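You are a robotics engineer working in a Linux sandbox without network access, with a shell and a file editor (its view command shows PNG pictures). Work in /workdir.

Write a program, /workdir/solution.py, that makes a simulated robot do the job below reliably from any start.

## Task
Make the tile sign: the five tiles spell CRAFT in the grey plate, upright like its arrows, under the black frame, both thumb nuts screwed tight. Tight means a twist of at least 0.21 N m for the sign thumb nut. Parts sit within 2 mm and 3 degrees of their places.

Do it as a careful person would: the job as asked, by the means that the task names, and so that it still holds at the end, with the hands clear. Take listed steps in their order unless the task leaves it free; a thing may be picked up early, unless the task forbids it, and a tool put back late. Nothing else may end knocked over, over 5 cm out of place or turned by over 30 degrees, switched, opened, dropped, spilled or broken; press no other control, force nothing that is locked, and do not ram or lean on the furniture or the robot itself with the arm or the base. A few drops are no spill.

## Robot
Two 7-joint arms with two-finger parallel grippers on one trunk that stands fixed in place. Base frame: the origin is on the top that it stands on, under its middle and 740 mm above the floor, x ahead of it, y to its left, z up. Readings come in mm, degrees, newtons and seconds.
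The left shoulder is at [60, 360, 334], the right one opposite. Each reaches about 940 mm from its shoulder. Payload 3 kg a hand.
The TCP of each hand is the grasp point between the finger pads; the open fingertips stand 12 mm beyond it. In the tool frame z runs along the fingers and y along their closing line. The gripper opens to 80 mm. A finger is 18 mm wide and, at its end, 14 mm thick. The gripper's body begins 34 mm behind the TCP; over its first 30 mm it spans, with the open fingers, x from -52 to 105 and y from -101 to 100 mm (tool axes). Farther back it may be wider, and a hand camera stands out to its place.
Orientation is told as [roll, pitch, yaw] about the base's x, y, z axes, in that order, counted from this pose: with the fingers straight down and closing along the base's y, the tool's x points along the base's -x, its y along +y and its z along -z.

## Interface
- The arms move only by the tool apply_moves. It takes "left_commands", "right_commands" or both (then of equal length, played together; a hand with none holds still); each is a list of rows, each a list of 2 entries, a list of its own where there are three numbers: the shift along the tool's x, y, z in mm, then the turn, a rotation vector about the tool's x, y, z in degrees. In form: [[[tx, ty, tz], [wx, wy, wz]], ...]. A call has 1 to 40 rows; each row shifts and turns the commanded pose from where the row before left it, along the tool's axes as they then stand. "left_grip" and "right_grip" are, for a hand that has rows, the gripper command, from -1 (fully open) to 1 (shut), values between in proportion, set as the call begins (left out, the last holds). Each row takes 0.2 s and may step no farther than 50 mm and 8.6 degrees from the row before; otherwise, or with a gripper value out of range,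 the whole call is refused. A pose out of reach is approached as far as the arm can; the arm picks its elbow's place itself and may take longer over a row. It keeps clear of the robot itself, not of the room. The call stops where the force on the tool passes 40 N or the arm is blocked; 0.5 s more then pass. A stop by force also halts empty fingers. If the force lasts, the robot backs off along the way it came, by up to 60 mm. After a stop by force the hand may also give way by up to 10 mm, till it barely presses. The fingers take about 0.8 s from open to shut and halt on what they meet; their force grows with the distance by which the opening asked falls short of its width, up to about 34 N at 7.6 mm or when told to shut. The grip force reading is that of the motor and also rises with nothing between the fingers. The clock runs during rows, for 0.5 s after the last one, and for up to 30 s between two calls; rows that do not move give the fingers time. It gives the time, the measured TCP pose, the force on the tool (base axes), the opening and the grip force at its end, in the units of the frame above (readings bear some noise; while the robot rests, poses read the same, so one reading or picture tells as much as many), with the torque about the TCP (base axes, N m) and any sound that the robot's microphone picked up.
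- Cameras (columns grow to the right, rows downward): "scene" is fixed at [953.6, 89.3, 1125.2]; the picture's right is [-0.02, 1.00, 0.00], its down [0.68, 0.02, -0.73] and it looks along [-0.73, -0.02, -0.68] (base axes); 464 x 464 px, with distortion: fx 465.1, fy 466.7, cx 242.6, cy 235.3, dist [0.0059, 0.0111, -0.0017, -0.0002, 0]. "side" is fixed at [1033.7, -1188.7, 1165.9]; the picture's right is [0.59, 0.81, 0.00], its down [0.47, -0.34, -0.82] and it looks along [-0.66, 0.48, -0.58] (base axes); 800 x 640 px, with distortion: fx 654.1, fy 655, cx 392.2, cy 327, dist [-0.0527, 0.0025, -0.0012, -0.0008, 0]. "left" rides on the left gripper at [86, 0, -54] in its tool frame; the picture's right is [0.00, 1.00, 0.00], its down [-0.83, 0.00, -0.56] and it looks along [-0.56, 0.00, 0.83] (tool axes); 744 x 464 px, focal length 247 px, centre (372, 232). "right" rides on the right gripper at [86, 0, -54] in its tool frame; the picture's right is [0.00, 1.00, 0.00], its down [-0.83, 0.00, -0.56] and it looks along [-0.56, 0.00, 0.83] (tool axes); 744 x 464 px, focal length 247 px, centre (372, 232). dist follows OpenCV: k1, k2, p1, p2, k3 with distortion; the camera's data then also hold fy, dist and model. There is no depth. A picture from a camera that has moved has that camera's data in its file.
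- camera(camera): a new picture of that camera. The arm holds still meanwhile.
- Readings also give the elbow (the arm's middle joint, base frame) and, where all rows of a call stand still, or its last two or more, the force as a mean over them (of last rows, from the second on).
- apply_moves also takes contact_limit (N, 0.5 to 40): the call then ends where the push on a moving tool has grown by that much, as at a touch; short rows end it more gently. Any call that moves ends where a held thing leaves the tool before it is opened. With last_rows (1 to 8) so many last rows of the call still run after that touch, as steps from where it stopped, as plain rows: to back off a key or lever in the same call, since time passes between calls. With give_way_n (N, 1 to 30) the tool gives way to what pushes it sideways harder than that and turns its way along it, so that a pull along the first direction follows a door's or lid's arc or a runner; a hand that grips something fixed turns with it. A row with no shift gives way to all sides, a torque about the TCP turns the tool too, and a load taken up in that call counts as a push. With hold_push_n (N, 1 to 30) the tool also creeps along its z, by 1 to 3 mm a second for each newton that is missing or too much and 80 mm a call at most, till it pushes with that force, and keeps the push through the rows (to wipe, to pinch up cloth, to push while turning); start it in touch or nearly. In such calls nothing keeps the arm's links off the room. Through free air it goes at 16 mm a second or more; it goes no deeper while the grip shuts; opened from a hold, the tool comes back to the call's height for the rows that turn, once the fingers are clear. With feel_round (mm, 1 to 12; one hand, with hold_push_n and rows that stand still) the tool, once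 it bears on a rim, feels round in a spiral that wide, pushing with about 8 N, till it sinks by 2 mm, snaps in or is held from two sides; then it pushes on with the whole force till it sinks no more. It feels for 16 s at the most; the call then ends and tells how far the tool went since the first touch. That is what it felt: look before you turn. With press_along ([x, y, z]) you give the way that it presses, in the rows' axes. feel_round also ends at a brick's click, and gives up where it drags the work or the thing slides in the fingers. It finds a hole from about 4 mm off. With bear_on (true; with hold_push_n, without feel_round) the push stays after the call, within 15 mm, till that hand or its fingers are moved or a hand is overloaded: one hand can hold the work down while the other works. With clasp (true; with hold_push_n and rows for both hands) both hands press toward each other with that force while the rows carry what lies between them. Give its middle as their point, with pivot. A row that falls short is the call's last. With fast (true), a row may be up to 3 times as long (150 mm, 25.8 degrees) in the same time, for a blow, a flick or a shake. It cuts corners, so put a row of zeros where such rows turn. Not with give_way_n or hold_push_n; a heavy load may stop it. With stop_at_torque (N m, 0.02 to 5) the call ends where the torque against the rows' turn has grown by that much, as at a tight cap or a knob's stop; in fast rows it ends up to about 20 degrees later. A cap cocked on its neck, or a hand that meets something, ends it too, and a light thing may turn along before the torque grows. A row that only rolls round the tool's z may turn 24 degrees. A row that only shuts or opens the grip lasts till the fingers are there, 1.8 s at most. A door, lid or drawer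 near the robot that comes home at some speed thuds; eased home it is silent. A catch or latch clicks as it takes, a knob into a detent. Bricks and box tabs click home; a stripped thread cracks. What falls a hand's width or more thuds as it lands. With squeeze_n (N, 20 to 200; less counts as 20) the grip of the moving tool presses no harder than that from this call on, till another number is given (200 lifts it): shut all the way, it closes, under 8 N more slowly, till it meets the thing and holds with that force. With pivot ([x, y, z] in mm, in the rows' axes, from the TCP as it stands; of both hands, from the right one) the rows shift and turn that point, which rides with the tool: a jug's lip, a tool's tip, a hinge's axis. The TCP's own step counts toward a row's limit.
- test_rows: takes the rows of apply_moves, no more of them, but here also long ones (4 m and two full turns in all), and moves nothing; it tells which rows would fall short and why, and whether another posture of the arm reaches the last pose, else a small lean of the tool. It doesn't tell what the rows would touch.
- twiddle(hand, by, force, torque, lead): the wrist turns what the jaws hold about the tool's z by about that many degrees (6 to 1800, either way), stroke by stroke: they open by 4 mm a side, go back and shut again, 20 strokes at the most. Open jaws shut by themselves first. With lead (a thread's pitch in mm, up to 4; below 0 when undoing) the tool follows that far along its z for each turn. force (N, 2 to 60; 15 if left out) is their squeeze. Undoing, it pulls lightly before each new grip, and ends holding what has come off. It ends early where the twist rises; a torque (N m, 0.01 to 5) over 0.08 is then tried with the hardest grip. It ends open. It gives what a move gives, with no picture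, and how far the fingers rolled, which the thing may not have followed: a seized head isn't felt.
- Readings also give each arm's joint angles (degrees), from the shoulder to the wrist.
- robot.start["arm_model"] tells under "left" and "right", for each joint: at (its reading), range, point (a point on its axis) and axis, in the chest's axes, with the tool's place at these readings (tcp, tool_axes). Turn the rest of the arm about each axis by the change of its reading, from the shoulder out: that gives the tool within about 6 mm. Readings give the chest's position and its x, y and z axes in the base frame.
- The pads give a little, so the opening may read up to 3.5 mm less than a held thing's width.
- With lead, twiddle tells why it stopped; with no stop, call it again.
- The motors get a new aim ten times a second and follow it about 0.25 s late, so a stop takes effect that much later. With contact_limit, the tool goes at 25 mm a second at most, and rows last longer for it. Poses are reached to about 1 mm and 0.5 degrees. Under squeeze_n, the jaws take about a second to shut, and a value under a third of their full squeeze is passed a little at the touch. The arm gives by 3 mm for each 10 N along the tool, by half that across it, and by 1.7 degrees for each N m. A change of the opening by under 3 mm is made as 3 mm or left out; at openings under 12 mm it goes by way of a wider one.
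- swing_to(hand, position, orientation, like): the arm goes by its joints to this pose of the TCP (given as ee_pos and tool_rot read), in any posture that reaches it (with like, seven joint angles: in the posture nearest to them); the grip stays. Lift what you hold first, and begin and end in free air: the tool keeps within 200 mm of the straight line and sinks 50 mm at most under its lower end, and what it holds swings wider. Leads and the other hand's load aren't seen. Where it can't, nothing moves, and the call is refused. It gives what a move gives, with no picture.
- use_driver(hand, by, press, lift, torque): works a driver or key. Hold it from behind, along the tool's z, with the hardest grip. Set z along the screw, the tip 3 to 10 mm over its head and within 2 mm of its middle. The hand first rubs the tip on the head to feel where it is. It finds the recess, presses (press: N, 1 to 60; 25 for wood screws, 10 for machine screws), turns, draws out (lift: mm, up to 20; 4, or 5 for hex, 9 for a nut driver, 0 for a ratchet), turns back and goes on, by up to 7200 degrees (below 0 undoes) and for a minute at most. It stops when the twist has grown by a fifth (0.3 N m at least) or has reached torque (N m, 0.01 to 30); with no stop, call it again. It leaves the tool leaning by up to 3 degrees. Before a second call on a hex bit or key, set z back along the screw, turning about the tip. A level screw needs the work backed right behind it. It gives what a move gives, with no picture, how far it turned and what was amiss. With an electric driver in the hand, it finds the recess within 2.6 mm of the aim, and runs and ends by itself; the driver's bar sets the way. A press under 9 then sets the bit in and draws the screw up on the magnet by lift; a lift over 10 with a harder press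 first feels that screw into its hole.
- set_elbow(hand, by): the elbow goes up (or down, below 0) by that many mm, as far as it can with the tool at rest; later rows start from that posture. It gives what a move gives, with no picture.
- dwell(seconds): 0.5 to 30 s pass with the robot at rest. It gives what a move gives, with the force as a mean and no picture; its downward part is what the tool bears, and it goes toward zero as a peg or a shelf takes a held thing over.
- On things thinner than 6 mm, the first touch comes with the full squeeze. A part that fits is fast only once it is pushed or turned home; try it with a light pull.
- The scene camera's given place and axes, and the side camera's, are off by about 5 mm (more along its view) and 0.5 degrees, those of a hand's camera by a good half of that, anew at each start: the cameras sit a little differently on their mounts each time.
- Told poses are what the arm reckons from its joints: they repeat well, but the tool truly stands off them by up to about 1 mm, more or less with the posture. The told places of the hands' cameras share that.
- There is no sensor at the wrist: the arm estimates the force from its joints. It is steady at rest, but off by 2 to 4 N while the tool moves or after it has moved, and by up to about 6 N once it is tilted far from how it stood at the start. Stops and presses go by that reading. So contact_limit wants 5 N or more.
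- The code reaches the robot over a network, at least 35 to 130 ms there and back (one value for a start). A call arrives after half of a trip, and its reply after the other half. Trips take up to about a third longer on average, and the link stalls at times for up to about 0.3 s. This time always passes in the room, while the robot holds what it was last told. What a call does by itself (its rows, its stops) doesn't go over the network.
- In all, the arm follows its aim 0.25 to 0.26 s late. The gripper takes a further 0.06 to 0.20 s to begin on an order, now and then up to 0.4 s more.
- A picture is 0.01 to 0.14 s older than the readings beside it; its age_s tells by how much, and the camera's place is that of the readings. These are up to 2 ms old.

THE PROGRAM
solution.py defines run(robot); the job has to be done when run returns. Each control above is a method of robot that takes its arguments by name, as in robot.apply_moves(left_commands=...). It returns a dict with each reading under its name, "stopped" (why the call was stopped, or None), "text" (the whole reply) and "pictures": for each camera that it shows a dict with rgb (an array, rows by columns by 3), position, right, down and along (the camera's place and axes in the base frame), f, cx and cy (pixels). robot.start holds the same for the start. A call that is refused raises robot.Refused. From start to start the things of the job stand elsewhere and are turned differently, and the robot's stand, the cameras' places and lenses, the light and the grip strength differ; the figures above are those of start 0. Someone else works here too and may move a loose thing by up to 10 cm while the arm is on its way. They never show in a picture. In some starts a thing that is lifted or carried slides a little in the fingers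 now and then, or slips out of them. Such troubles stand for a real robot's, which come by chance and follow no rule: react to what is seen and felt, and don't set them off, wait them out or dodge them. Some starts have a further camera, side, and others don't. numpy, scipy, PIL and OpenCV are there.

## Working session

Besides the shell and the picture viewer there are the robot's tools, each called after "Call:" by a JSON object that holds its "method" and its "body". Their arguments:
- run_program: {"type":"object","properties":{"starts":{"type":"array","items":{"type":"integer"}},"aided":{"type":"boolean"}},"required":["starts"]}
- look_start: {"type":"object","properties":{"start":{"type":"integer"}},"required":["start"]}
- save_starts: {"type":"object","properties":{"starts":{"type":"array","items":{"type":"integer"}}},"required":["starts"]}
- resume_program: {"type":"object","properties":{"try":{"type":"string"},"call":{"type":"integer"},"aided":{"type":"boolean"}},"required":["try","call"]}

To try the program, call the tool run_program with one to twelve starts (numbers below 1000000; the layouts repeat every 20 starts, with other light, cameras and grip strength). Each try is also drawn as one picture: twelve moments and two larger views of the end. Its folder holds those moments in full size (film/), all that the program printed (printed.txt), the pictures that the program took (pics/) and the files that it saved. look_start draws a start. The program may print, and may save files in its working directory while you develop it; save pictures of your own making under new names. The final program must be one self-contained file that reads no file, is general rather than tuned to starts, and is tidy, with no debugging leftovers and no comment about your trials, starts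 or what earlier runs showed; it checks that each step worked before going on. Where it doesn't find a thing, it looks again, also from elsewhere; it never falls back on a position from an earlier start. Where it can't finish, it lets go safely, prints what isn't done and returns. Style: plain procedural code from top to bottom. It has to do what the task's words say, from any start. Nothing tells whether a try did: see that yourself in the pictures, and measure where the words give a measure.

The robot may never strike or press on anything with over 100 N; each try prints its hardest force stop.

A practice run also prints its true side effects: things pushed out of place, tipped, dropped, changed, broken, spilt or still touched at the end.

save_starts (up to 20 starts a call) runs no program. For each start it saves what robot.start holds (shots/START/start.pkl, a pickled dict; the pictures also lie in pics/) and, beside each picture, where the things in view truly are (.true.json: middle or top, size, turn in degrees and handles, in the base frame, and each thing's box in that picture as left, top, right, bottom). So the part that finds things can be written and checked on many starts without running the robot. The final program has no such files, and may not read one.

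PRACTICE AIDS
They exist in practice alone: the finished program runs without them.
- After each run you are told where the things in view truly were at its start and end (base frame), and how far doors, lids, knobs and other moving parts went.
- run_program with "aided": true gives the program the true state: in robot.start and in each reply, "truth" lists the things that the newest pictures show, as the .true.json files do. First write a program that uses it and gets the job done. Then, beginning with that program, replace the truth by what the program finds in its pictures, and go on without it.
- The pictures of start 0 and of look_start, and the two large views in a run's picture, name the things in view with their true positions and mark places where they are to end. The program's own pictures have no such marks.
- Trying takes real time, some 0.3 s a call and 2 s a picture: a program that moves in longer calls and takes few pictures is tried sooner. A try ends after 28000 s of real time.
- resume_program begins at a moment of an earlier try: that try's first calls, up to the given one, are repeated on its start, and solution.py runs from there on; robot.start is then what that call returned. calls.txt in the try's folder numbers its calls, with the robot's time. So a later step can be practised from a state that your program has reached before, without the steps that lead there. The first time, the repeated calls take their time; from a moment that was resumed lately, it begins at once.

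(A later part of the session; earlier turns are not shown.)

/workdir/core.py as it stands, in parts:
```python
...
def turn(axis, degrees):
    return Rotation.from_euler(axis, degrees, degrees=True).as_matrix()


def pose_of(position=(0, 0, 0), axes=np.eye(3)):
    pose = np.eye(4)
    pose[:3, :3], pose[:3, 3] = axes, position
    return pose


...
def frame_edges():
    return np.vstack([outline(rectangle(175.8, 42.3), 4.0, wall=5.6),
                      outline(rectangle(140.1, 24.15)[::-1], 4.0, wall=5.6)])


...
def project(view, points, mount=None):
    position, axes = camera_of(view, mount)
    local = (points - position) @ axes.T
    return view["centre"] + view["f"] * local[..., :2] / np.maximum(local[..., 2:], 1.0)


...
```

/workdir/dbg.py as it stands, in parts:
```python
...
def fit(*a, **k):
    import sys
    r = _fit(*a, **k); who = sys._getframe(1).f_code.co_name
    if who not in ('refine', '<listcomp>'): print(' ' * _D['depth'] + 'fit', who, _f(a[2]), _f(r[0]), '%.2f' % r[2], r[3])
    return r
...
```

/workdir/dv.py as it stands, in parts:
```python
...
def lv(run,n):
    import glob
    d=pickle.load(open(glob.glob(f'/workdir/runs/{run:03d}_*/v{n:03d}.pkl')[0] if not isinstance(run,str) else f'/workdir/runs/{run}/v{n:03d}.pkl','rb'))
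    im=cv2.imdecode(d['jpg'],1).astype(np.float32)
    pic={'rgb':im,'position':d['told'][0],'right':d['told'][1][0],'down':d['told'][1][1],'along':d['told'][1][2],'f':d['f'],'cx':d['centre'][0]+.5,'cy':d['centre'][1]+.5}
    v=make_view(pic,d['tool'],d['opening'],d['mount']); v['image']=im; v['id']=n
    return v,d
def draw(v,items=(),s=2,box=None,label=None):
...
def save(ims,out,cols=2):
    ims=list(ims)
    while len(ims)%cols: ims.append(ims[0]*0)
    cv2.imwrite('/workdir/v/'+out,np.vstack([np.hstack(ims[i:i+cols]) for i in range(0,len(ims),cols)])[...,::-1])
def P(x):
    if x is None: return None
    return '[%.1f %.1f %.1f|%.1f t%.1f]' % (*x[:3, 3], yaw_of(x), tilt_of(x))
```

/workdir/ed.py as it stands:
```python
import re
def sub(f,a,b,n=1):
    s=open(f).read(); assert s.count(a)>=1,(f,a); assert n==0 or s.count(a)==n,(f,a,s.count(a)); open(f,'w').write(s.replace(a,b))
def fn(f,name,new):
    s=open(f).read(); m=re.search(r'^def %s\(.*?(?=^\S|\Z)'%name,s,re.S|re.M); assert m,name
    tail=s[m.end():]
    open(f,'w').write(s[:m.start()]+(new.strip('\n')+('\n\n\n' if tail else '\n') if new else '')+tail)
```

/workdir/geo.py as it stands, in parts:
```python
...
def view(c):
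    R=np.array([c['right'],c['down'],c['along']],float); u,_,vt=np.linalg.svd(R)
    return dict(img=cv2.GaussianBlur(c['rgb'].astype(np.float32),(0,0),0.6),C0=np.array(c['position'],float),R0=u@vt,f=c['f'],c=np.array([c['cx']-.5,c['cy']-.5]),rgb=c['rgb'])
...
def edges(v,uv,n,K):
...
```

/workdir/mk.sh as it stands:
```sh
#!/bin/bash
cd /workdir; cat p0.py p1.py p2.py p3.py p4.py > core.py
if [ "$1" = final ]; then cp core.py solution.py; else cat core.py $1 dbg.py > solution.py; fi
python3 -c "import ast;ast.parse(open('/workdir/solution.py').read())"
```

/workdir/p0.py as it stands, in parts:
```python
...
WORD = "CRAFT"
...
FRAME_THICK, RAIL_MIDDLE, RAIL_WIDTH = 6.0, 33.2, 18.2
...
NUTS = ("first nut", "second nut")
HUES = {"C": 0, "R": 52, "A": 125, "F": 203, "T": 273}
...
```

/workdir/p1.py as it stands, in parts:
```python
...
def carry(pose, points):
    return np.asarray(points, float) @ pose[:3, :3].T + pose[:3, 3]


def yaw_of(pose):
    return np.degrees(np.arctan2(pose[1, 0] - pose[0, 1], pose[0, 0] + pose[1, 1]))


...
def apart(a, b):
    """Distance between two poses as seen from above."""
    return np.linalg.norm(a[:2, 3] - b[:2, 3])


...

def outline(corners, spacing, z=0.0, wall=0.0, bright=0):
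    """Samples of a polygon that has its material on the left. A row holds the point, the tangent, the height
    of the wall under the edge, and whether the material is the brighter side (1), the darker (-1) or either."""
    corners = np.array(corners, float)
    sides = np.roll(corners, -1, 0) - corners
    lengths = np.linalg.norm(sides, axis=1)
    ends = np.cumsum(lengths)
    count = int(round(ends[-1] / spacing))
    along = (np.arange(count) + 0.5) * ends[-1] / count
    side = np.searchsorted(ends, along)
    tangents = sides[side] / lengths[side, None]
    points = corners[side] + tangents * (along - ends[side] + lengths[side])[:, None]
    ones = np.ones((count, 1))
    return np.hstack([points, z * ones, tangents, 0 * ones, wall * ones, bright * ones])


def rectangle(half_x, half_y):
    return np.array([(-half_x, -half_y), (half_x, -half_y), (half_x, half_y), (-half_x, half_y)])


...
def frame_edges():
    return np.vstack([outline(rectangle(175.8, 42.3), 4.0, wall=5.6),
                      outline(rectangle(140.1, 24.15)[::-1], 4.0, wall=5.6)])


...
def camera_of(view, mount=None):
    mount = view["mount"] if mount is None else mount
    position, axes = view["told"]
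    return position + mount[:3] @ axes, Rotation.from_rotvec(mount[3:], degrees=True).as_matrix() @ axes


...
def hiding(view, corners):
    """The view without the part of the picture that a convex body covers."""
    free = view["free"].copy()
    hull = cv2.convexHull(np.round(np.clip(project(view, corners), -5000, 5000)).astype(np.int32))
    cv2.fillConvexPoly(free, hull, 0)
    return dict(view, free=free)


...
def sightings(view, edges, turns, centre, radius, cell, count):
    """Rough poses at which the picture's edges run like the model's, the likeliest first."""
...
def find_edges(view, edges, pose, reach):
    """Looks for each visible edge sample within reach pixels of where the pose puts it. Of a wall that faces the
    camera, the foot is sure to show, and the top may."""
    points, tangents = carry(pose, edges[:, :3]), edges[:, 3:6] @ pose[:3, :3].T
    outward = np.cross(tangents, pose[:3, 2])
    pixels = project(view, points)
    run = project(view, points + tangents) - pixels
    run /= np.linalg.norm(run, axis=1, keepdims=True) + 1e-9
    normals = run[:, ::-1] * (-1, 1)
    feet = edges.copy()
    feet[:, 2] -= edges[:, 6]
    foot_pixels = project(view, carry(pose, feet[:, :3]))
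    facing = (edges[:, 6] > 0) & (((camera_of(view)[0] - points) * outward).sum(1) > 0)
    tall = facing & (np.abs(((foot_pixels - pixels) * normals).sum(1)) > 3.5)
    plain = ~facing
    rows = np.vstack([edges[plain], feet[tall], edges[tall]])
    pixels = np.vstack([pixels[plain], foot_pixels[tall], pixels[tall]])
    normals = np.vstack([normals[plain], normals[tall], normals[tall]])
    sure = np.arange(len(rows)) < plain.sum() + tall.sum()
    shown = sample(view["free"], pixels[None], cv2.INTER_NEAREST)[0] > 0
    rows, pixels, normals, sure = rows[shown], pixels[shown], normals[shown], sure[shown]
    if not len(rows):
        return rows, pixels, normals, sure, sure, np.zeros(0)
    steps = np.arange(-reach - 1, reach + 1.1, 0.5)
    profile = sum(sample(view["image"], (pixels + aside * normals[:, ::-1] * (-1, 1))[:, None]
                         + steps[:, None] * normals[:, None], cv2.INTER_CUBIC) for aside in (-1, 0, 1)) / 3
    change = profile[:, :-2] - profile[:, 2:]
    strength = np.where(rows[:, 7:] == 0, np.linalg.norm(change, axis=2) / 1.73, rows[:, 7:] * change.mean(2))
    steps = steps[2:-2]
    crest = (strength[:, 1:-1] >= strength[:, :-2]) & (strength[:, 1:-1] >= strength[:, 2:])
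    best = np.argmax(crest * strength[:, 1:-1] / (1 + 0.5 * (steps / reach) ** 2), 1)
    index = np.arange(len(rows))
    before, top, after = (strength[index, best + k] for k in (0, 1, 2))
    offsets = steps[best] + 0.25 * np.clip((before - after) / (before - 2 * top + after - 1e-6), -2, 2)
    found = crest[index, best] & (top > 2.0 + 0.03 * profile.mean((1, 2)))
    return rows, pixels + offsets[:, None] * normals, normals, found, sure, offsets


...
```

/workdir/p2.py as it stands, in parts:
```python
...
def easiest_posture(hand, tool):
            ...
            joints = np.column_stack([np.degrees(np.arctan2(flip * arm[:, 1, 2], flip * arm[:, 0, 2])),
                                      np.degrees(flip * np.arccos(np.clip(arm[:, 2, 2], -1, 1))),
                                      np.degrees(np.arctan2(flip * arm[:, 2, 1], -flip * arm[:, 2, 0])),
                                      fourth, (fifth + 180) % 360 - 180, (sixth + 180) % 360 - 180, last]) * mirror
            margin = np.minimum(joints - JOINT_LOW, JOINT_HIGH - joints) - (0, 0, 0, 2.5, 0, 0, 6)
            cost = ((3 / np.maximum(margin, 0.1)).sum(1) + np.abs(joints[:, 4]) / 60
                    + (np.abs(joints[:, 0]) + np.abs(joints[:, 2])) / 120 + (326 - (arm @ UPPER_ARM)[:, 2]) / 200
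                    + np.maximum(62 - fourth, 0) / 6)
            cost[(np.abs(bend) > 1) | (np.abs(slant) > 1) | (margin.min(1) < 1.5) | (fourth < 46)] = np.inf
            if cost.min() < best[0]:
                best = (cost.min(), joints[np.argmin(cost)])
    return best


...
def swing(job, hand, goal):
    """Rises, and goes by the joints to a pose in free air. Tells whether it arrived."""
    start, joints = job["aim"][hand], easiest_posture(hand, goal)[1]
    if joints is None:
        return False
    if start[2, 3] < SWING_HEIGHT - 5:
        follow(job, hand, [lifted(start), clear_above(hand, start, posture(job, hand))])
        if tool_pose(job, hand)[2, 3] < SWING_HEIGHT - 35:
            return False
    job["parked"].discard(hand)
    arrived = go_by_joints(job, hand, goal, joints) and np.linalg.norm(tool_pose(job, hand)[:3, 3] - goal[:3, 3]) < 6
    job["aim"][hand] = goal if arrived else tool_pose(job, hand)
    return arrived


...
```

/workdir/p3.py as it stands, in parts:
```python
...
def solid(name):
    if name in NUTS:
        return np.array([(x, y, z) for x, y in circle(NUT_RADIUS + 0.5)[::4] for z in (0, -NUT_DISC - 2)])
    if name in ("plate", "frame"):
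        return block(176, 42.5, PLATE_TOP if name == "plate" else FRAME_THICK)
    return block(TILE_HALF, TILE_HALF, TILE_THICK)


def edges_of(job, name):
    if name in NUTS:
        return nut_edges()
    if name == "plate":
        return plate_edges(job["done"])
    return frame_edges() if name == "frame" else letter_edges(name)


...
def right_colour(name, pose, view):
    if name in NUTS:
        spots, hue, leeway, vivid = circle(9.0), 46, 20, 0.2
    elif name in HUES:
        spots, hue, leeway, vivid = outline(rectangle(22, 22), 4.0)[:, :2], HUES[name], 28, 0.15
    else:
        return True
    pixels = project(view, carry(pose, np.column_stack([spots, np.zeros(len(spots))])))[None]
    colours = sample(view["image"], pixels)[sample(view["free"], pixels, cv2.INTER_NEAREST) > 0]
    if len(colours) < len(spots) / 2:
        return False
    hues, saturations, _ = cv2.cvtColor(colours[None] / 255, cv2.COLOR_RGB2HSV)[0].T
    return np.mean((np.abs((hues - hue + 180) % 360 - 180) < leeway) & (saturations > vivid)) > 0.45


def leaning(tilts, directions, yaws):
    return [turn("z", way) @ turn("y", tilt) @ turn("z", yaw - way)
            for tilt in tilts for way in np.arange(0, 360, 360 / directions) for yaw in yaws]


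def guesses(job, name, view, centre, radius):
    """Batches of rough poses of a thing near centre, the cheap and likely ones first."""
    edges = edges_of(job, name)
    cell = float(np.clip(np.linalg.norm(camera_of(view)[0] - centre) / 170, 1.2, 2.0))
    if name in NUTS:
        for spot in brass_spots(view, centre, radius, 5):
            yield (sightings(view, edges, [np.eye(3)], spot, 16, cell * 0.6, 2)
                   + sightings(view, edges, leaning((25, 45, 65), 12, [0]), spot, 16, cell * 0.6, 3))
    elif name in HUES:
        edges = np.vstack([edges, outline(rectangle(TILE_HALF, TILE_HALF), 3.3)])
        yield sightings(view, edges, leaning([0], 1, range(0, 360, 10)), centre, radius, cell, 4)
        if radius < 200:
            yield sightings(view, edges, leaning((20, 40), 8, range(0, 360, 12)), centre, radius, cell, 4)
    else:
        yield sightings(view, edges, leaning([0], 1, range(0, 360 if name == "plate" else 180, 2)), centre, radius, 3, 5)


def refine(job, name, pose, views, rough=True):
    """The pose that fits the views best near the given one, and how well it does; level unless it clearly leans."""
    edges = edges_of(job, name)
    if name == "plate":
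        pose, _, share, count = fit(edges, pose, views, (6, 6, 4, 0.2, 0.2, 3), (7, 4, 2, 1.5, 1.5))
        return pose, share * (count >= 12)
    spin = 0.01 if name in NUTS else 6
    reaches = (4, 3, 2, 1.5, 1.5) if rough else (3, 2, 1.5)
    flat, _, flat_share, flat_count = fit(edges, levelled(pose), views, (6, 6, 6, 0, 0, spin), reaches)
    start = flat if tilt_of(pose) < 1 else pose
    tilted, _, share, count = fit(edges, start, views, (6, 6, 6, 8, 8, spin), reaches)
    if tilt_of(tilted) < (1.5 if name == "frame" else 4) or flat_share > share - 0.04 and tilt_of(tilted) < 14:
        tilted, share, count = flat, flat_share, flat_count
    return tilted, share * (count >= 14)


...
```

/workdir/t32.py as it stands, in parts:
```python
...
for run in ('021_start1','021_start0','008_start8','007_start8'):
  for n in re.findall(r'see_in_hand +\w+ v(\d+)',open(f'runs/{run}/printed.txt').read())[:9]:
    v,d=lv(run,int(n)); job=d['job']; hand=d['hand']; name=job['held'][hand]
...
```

View /workdir/v/a.png

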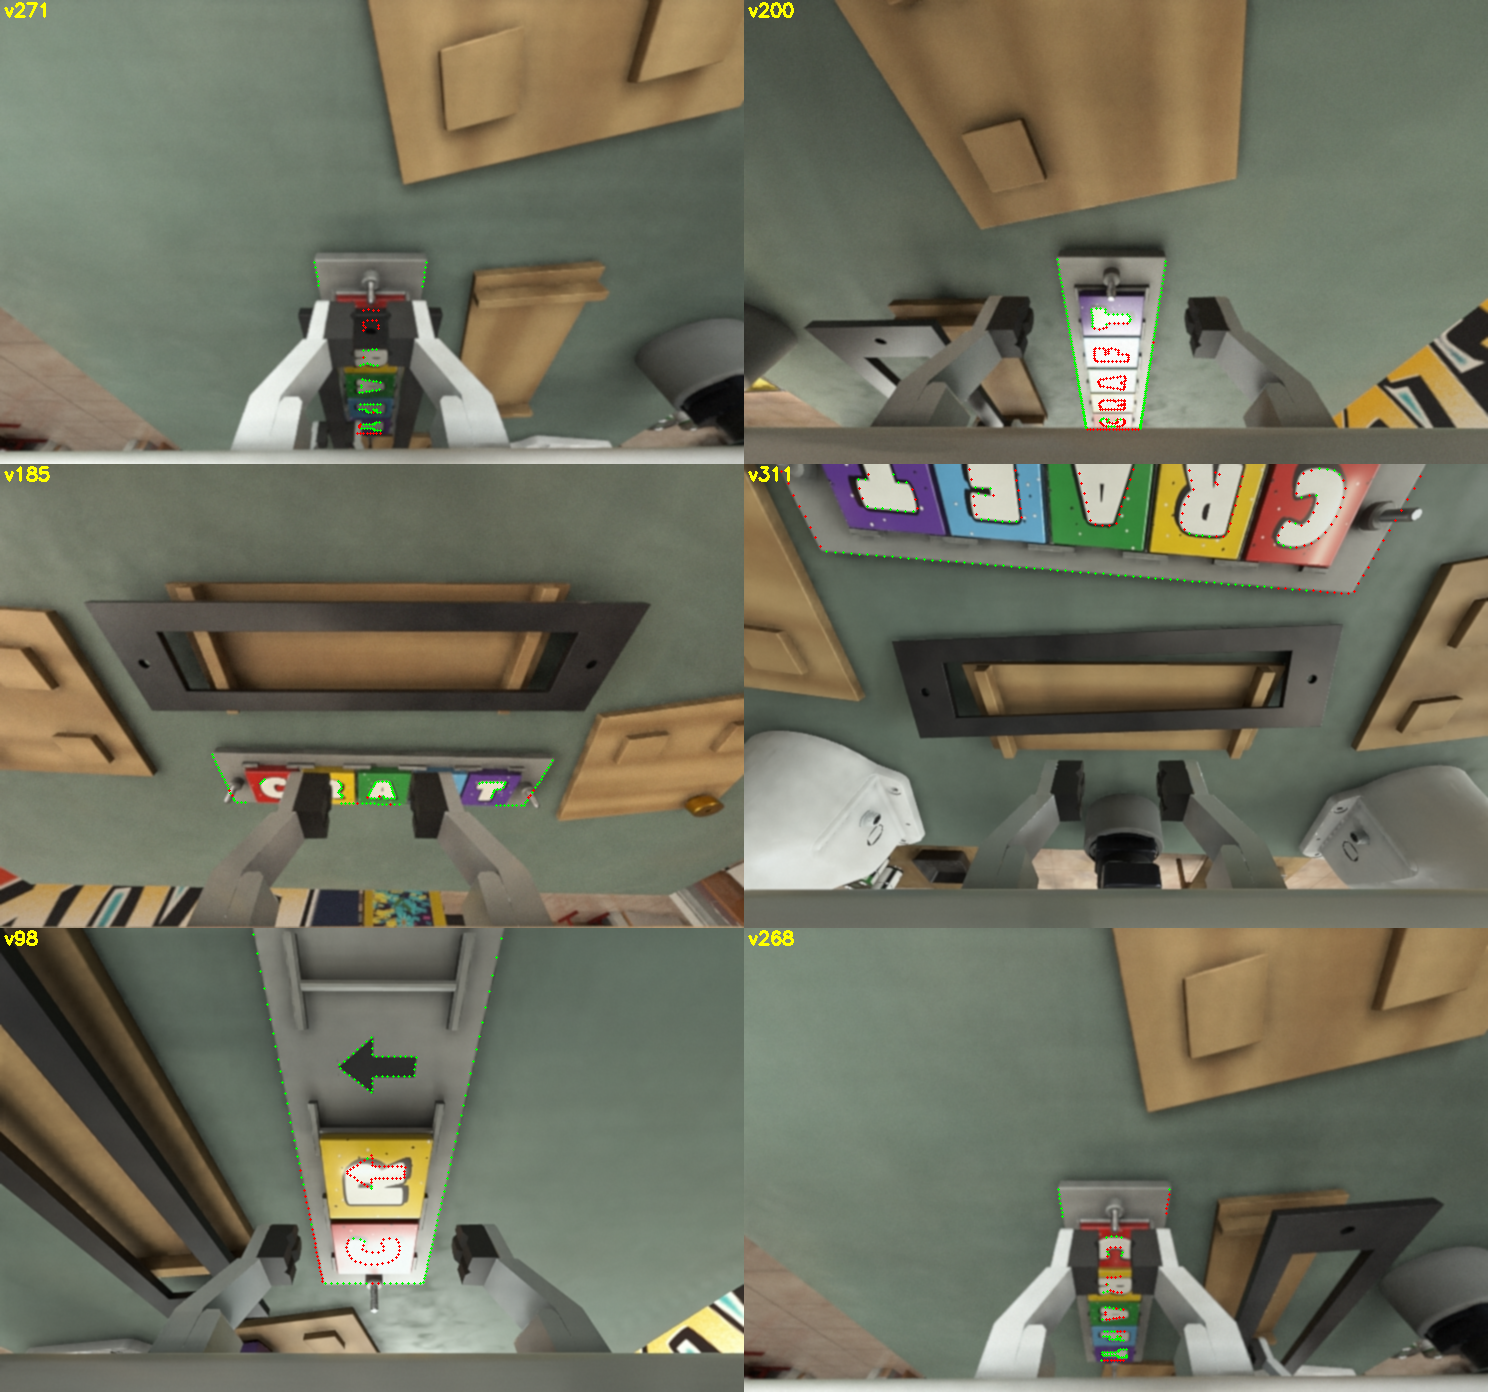

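```bash
cd /workdir && ./lq 025_start0 150 | sed -n '/v331/,$p' | grep -v 'spot.*None\|survey' | head -24; cat > t35.py <<'E'
from dv import *
ims=[]
for run,n in (('025_start1',185),('025_start1',867),('025_start0',311),('025_start0',331)):
    v,d=lv(run,n); job=d['job']
    t=[x for x in d['truth'] if 'frame' in x['name']][0]; print(t)
    g=pose_of(np.array(t['centre'])+(0,0,3),turn('z',t['yaw']))
    best=max(((fit(frame_edges(),g@pose_of(axes=turn('x',r)),[v],(6,6,6,8,8,6),(8,5,3,2,1.5,1.5))) for r in (0,-11,11)),key=lambda r:r[2])
    print(P(best[0]),best[2:], [ (P(p),round(s,2)) for p,s in [refine(job,'frame',g,[v])]])
    ims.append(draw(v,[(frame_edges(),best[0])],1.3,(60,60,680,330)))
save(ims,'a.png',2)
E
python3 t35.py
```

```text
  spot  frame v331 (390 120 22) 300 = P[218.0 9.3 21.3|88.6 t11.4] 
  choose_grasp  frame = (left T[0.0 -33.2 7.2|180.0 t0.0] True) 
 pick_up  = None 
  spot  frame v349 (390 120 22) 300 = P[218.2 9.2 20.9|88.7 t11.3] 
  choose_grasp  frame = (left T[0.0 33.2 7.2|180.0 t0.0] True) 
 pick_up  = None 
  spot  frame v361 (390 120 22) 300 = P[217.9 9.6 20.8|88.7 t11.3] 
  choose_grasp  frame = (right T[0.0 -33.2 7.2|-0.0 t0.0] True) 
 pick_up  = None 
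  spot  frame v375 (390 330 22) 300 = P[344.7 38.6 9.4|90.5 t0.0] 
  choose_grasp  frame = (left T[0.0 -33.2 7.2|180.0 t0.0] True) 
  spot  frame v385 [344.67  38.57   9.42] 25 = P[344.2 45.0 10.2|90.5 t0.0] 
  #391 526s l apply T[378.0 45.1 32.9|-89.5 t0.1] w31.0 q [ 36  22   6 145 -10  13 -37] F [0.4, -0.2, 1.2] M0.14 G0  STOP row 2 (left hand): touch was
 pick_up  = None 
  choose_grasp  frame = (left T[0.0 33.2 7.2|180.0 t0.0] True) 
  spot  frame v403 [344.24  44.97  10.22] 25 = P[343.8 45.2 10.3|90.5 t0.0] 
  #409 546s l apply T[311.3 44.6 33.0|-89.8 t0.3] w31.0 q [ 38  19   9 153 -20   9 -23] F [-0.1, -1.0, -0.8] M0.28 G0  STOP row 2 (left hand): touch w
 pick_up  = None 
  choose_grasp  frame = (right T[0.0 -33.2 7.2|-0.0 t0.0] True) 
  spot  frame v422 [343.81  45.24  10.29] 25 = P[344.2 43.9 10.4|90.4 t0.0] 
  #428 570s r apply T[378.0 44.3 33.2|90.4 t0.2] w31.0 q [ 48  28   3 133  -4  20 -36] F [-0.2, 1.0, 1.1] M-0.13 G0  STOP row 2 (right hand): touch wa
 pick_up  = None 
  choose_grasp  frame = (right T[0.0 33.2 7.2|-0.0 t0.0] True) 
  spot  frame v440 [344.22  43.89  10.4 ] 25 = P[344.6 43.9 10.5|90.4 t0.0] 
{'name': 'sign frame', 'centre': [234.0, -89.0, 23.0], 'size': [352.0, 85.0, 6.0], 'yaw': 93.0, 'tilt': 0, 'foot_top_z': [20.0, 26.0]}
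[234.4 -88.9 25.6|93.1 t0.3] (np.float64(0.8333333333333334), np.int64(55)) [('[234.3 -88.1 25.6|93.0 t0.0]', np.float64(0.73))]
{'name': 'sign frame', 'centre': [231.0, -88.0, 23.0], 'size': [352.0, 85.0, 6.0], 'yaw': 92.0, 'tilt': 0, 'foot_top_z': [20.0, 26.0]}
[230.4 -87.7 25.6|92.5 t0.2] (np.float64(0.8484848484848485), np.int64(56)) [('[230.3 -87.0 25.7|92.4 t0.0]', np.float64(0.76))]
{'name': 'sign frame', 'centre': [220.0, 27.0, 16.0], 'size': [352.0, 85.0, 6.0], 'yaw': 97.0, 'tilt': 18, 'foot_top_z': [0.0, 31.0]}
[219.0 29.2 18.5|97.5 t15.0] (np.float64(0.36363636363636365), np.int64(24)) [('[216.3 27.2 19.4|95.6 t2.7]', np.float64(0.0))]
{'name': 'sign frame', 'centre': [220.0, 27.0, 16.0], 'size': [352.0, 85.0, 6.0], 'yaw': 97.0, 'tilt': 18, 'foot_top_z': [0.0, 31.0]}
[214.8 12.4 16.1|89.1 t11.4] (np.float64(0.989247311827957), np.int64(21)) [('[217.1 10.2 19.8|88.8 t11.4]', np.float64(0.99))]
```

View /workdir/v/a.png

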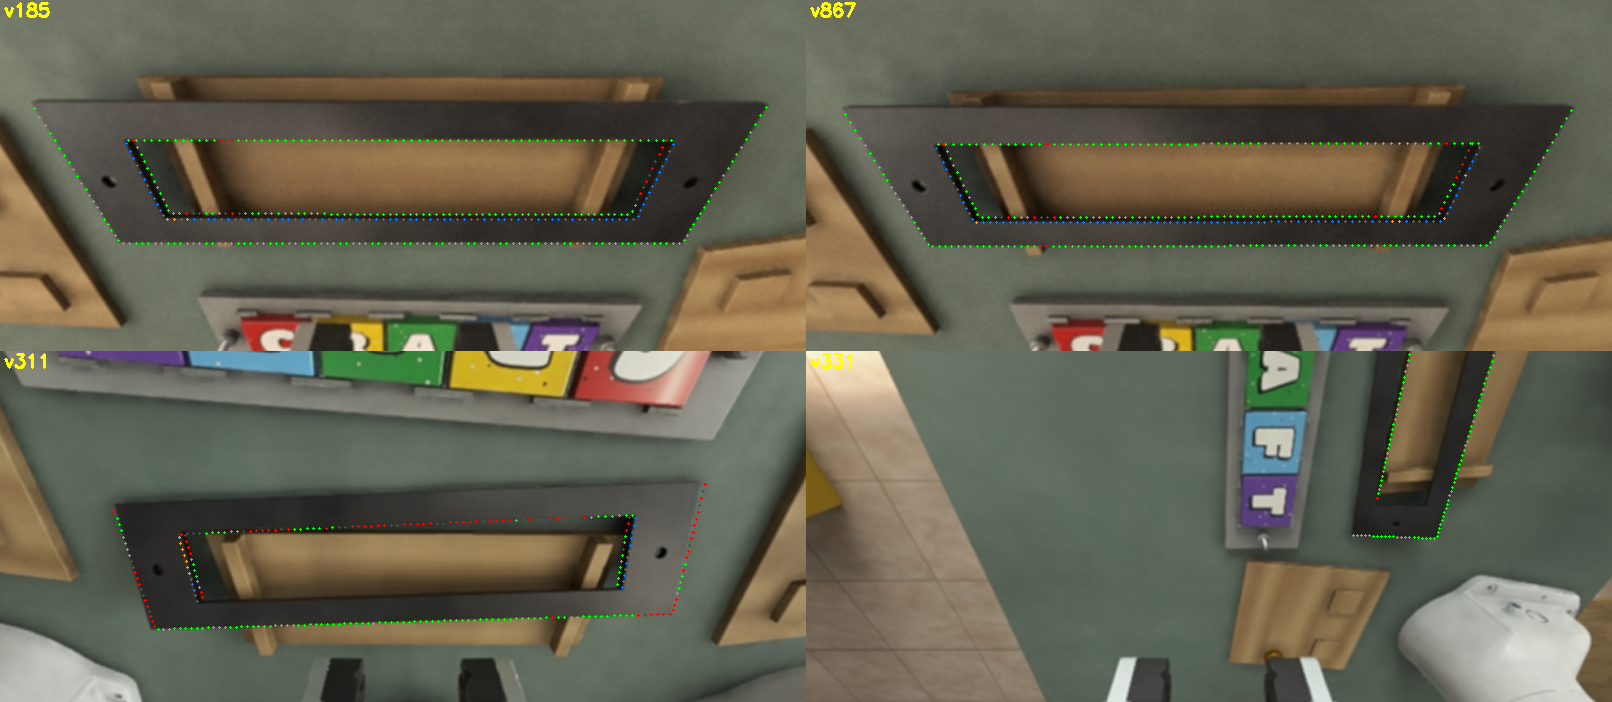

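```bash
cd /workdir && python3 - <<'E'
from ed import *
f='p1.py'
sub(f,'''def outline(corners, spacing, z=0.0, wall=0.0, bright=0):
    """Samples of a polygon that has its material on the left. A row holds the point, the tangent, the height
    of the wall under the edge, and whether the material is the brighter side (1), the darker (-1) or either."""''',
'''def outline(corners, spacing, z=0.0, wall=0.0, bright=0, plain=False):
    """Samples of a polygon that has its material on the left. A row holds the point, the tangent, the height
    of the wall under the edge, whether the material is the brighter side (1), the darker (-1) or either, and
    whether wall and top look alike."""''')
sub(f,'wall * ones, bright * ones])','wall * ones, bright * ones, plain * ones])')
sub(f,'4.0, wall=5.6)','4.0, wall=5.6, plain=True)',2)
sub(f,'''    plain = ~facing
    rows = np.vstack([edges[plain], feet[tall], edges[tall]])
    pixels = np.vstack([pixels[plain], foot_pixels[tall], pixels[tall]])
    normals = np.vstack([normals[plain], normals[tall], normals[tall]])
    sure = np.arange(len(rows)) < plain.sum() + tall.sum()
''','''    footed = tall | facing & (edges[:, 8] > 0)
    rows = np.vstack([edges[~facing], feet[footed], edges[tall]])
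    pixels = np.vstack([pixels[~facing], foot_pixels[footed], pixels[tall]])
    normals = np.vstack([normals[~facing], normals[footed], normals[tall]])
    sure = np.arange(len(rows)) < len(rows) - tall.sum()
''')
sub(f,'np.where(rows[:, 7:] == 0, np.linalg.norm(change, axis=2) / 1.73, rows[:, 7:] * change.mean(2))','np.where(rows[:, 7:8] == 0, np.linalg.norm(change, axis=2) / 1.73, rows[:, 7:8] * change.mean(2))')
sub(f,'''    return rows, pixels + offsets[:, None] * normals, normals, found, sure, offsets''','''    washed_out = profile.mean(2).min(1) > 190
    return rows, pixels + offsets[:, None] * normals, normals, found & ~washed_out, sure & ~washed_out, offsets''')
sub(f,'camera, the foot is sure to show, and the top may."""','camera, the foot is sure to show, and the top may. Samples lost in glare don\'t count."""')
f='p2.py'
sub(f,'''            cost[(np.abs(bend) > 1) | (np.abs(slant) > 1) | (margin.min(1) < 1.5) | (fourth < 46)] = np.inf
''','''            sideways = np.abs(np.abs(joints[:, 4]) - 85) < 32
            cost[(np.abs(bend) > 1) | (np.abs(slant) > 1) | (margin.min(1) < 1.5) | (fourth < 46) | sideways] = np.inf
''')
f='p3.py'
sub(f,'''    else:
        yield sightings(view, edges, leaning([0], 1, range(0, 360 if name == "plate" else 180, 2)), centre, radius, 3, 5)
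''','''    elif name == "plate":
        yield sightings(view, edges, leaning([0], 1, range(0, 360, 2)), centre, radius, 3, 5)
    else:
        level = sightings(view, edges, leaning([0], 1, range(0, 180, 2)), centre, radius, 3, 5)
        yield level
        for pose in level[:3]:
            turns = [turn("ZYX", (yaw_of(pose) + yaw, pitch, roll)) for yaw in range(-10, 11, 2)
                     for pitch in (-6, -3, 0, 3, 6) for roll in range(-24, 25, 6)]
            yield sightings(view, edges, turns, pose[:3, 3], 30, 3, 2)
''')
sub(f,'''    reaches = (4, 3, 2, 1.5, 1.5) if rough else (3, 2, 1.5)
''','''    reaches = (8, 6, 4, 3, 2, 1.5, 1.5) if name == "frame" else (4, 3, 2, 1.5, 1.5)
''')
sub(f,'def refine(job, name, pose, views, rough=True):','def refine(job, name, pose, views):')
sub(f,'''    return tilted, share * (count >= 14)''','''    return tilted, share * (count >= (22 if name in HUES else 14))''')
sub(f,'''    elif name in HUES:
        spots, hue, leeway, vivid = outline(rectangle(22, 22), 4.0)[:, :2], HUES[name], 28, 0.15
    else:
        return True
''','''    elif name in HUES:
        spots, hue, leeway, vivid = outline(rectangle(22, 22), 4.0)[:, :2], HUES[name], 28, 0.15
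    elif name == "frame":
        spots = outline(rectangle(148, RAIL_MIDDLE), 10.0)[:, :2]
    else:
        return True
''')
sub(f,'''        return False
    hues, sat''','''        return False
    if name == "frame":
        return np.mean(colours.max(1) < 0.85 * np.median(view["image"].max(2))) > 0.6
    hues, sat''')
fn(f,'spot','''
def plausible(job, name, pose, view):
    """Whether a thing can lie so: on the table, its top in sight, in its own colour and not inside another."""
    sight = camera_of(view)[0] - pose[:3, 3]
    twin = job["where"].get(NUTS[name == NUTS[0]] if name in NUTS else "plate" if name == "frame" else None)
    return (-5 < pose[2, 3] < 62 and sight @ pose[:3, 2] > 0.25 * np.linalg.norm(sight) and right_colour(name, pose, view)
            and (twin is None or apart(twin, pose) > 22 or name == "frame" and pose[2, 3] > twin[2, 3] + 8))


def spot(job, name, view, centre, radius):
    """Where a thing is in this view, within radius of centre, or None."""
    found, enough = [], 0.7 if name == "frame" else 0.8
    for batch in guesses(job, name, view, np.array(centre, float), radius):
        for guess in batch:
            pose, share = refine(job, name, guess, [view])
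            if share > enough and plausible(job, name, pose, view):
                found.append((share, pose))
        if found and max(share for share, _ in found) > enough + 0.1:
            break
    return max(found, key=lambda pair: pair[0])[1] if found else None
''')
E
./mk.sh; cat > t36.py <<'E'
from dv import *
import glob,re,time
ims=[]
for run in ('025_start0','025_start1','020_start8'):
  L=re.findall(r'spot +frame v(\d+) [\[(](.*?)[\])] (\d+) = (\S+)',open(f'runs/{run}/printed.txt').read()); done=set()
  for n,c,r,old in L[:26 if run!='025_start1' else 9]:
    if n in done: continue
    done.add(n)
    v,d=lv(run,int(n)); job=d['job']; c=np.array(c.split(),float)
    if int(r)<200: c[2]=min(c[2],25)
    t=[x for x in d['truth'] if 'frame' in x['name']]
    t0=time.time(); p=spot(job,'frame',v,c,max(int(r),60)); dt=time.time()-t0
    print(run,n,r,old[:6],P(p),p is not None and '%.2f'%refine(job,'frame',p,[v])[1],t and (t[0]['centre'],t[0]['yaw'],t[0]['tilt']),'%.1fs'%dt)
for run,n in (('025_start1',200),('025_start0',98),('025_start0',160),('025_start0',173),('025_start0',231)):
    v,d=lv(run,n); job=d['job']
    for nm in WORD:
        if nm not in job['done']: break
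    if n!=200: v=hiding(v,carry(job['where'][nm] if not job['held'][d['hand']] else v['tool']@np.linalg.inv(job['grasp'][d['hand']]),solid(nm)))
    r=fit(edges_of(job,'plate'),job['where']['plate'],[v],(6,6,4,.2,.2,3),(7,4,2,1.5,1.5)); print(n,P(job['where']['plate']),P(r[0]),r[2:])
E
python3 t36.py
```

```text
025_start0 3 300 P[193. None False ([196.0, 17.0, 23.0], 97.0, 0) 3.9s
025_start0 255 25 P[194. [194.7 18.3 25.6|96.8 t0.0] 0.85 ([196.0, 17.0, 23.0], 97.0, 0) 0.3s
025_start0 284 25 P[194. [194.3 17.9 25.7|96.7 t0.0] 0.82 ([195.0, 17.0, 23.0], 96.0, 0) 0.3s
025_start0 311 25 None None False ([220.0, 27.0, 16.0], 97.0, 18) 3.3s
025_start0 314 25 None None False ([220.0, 27.0, 16.0], 97.0, 18) 3.3s
025_start0 317 25 None None False ([220.0, 27.0, 16.0], 97.0, 18) 3.3s
025_start0 319 300 None None False ([220.0, 27.0, 16.0], 97.0, 18) 4.1s
025_start0 322 300 None None False ([220.0, 27.0, 16.0], 97.0, 18) 4.0s
025_start0 325 300 None None False ([220.0, 27.0, 16.0], 97.0, 18) 3.9s
025_start0 328 300 None None False ([220.0, 27.0, 16.0], 97.0, 18) 3.8s
025_start0 331 300 P[218. [220.8 27.5 18.7|97.1 t18.0] 0.76 ([220.0, 27.0, 16.0], 97.0, 18) 3.9s
025_start0 335 25 None None False ([220.0, 27.0, 16.0], 97.0, 18) 3.6s
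025_start0 338 25 None None False ([220.0, 27.0, 16.0], 97.0, 18) 3.6s
025_start0 341 25 None None False ([220.0, 27.0, 16.0], 97.0, 18) 3.5s
025_start0 343 300 None None False ([220.0, 27.0, 16.0], 97.0, 18) 3.9s
025_start0 346 300 None None False ([220.0, 27.0, 16.0], 97.0, 18) 3.9s
025_start0 349 300 P[218. [221.2 27.3 18.8|97.1 t17.4] 0.78 ([220.0, 27.0, 16.0], 97.0, 18) 3.9s
025_start0 353 25 None [219.7 26.3 17.6|96.6 t17.5] 0.72 ([220.0, 27.0, 16.0], 97.0, 18) 3.6s
025_start0 356 25 None None False ([220.0, 27.0, 16.0], 97.0, 18) 3.6s
025_start1 2 300 None None False ([234.0, -89.0, 23.0], 93.0, 0) 4.1s
025_start1 4 300 P[236. [236.5 -86.2 30.6|93.1 t0.0] 0.71 ([234.0, -89.0, 23.0], 93.0, 0) 4.0s
025_start1 185 25 None [234.3 -88.1 25.6|92.9 t0.0] 0.76 ([234.0, -89.0, 23.0], 93.0, 0) 3.6s
025_start1 188 25 P[234. [234.4 -88.6 25.7|92.9 t0.0] 0.98 ([234.0, -89.0, 23.0], 93.0, 0) 0.4s
025_start1 243 25 P[233. [233.8 -87.9 25.7|93.0 t0.0] 0.77 ([234.0, -89.0, 23.0], 93.0, 0) 0.5s
025_start1 299 25 P[233. [233.4 -87.5 25.7|92.8 t0.0] 0.79 ([233.0, -88.0, 23.0], 93.0, 0) 3.7s
025_start1 355 25 P[232. [232.8 -87.1 25.7|92.7 t0.0] 0.82 ([233.0, -88.0, 23.0], 93.0, 0) 0.5s
025_start1 411 25 P[232. [232.5 -86.8 25.7|92.6 t0.0] 0.80 ([233.0, -88.0, 23.0], 93.0, 0) 0.4s
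020_start8 6 25 P[408. [408.2 -77.3 26.0|96.8 t0.0] 0.94 ([408.0, -77.0, 23.0], -83.0, 0) 0.5s
020_start8 37 25 P[259. [259.3 -75.6 26.8|86.7 t0.0] 0.97 ([259.0, -75.0, 24.0], -93.0, 0) 0.4s
200 [388.3 -65.4 10.9|91.5 t0.0] [388.1 -67.0 8.8|91.6 t0.2] (np.float64(0.6), np.int64(24))
98 [343.5 45.1 10.6|90.4 t0.0] [343.7 44.9 10.3|90.4 t0.3] (np.float64(0.6808510638297872), np.int64(32))
160 [343.7 45.5 10.7|90.4 t0.0] [344.0 45.3 10.3|90.5 t0.1] (np.float64(0.8309859154929577), np.int64(59))
173 [343.8 45.1 10.8|90.5 t0.0] [343.9 45.2 9.9|90.4 t0.3] (np.float64(0.625), np.int64(30))
231 [343.6 45.2 10.8|90.6 t0.0] [344.2 44.7 10.0|90.5 t0.2] (np.float64(0.4727272727272727), np.int64(26))
```

```bash
cd /workdir && cat > t35.py <<'E'
from dv import *
ims=[]
for run,n,g in (('025_start0',3,(194,14,21,97,0)),('025_start0',255,(194.7,18.3,25.6,96.8,0)),('025_start0',311,(220.8,27.5,18.7,97.1,18)),('025_start0',319,(220.8,27.5,18.7,97.1,18)),('025_start1',185,(234.3,-88.1,25.6,93,0)),('025_start1',4,(236.5,-86.2,30.6,93.1,0))):
    v,d=lv(run,n); job=d['job']
    g=pose_of(g[:3],turn('ZYX',(g[3],0,g[4])))
    p,_,s,c=fit(frame_edges(),g,[v],(6,6,6,3,3,3),(4,3,2,1.5,1.5)); print(n,P(p),s,c)
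    px=project(v,carry(p,solid('frame'))); lo=np.maximum(px.min(0)-12,0).astype(int); hi=np.minimum(px.max(0)+12,(744,464)).astype(int)
    s=min(800/(hi[0]-lo[0]),300/(hi[1]-lo[1])); im=draw(v,[(frame_edges(),p)],s,(*lo,*hi)); o=np.zeros((301,801,3),np.uint8); o[:im.shape[0],:im.shape[1]]=im; ims.append(o)
for run,n in (('025_start1',200),('025_start0',231)):
    v,d=lv(run,n); job=d['job']
    p,_,s,c=fit(edges_of(job,'plate'),job['where']['plate'],[v],(6,6,.5,.2,.2,3),(7,4,2,1.5,1.5)); print(n,P(p),s,c)
    im=draw(v,[(edges_of(job,'plate'),p)],1.5,(150,240,600,440) if n==200 else (150,0,600,200)); o=np.zeros((301,801,3),np.uint8); o[:im.shape[0],:im.shape[1]]=im; ims.append(o)
save(ims,'a.png',2)
E
python3 t35.py
```

```text
3 [194.0 16.3 23.9|97.1 t0.9] 0.5698924731182796 64
255 [194.7 18.3 25.6|96.8 t0.0] 0.8484848484848485 56
311 [219.7 26.1 17.7|96.4 t17.1] 0.6060606060606061 40
319 [219.2 27.3 17.9|97.0 t17.1] 0.7355371900826446 50
185 [234.3 -88.1 25.6|92.9 t0.1] 0.7727272727272727 51
4 [236.4 -86.2 30.4|93.1 t0.2] 0.7136929460580913 53
200 [388.1 -66.1 9.2|91.6 t0.2] 0.6341463414634146 26
231 [344.2 44.8 10.1|90.5 t0.2] 0.45614035087719296 26
```

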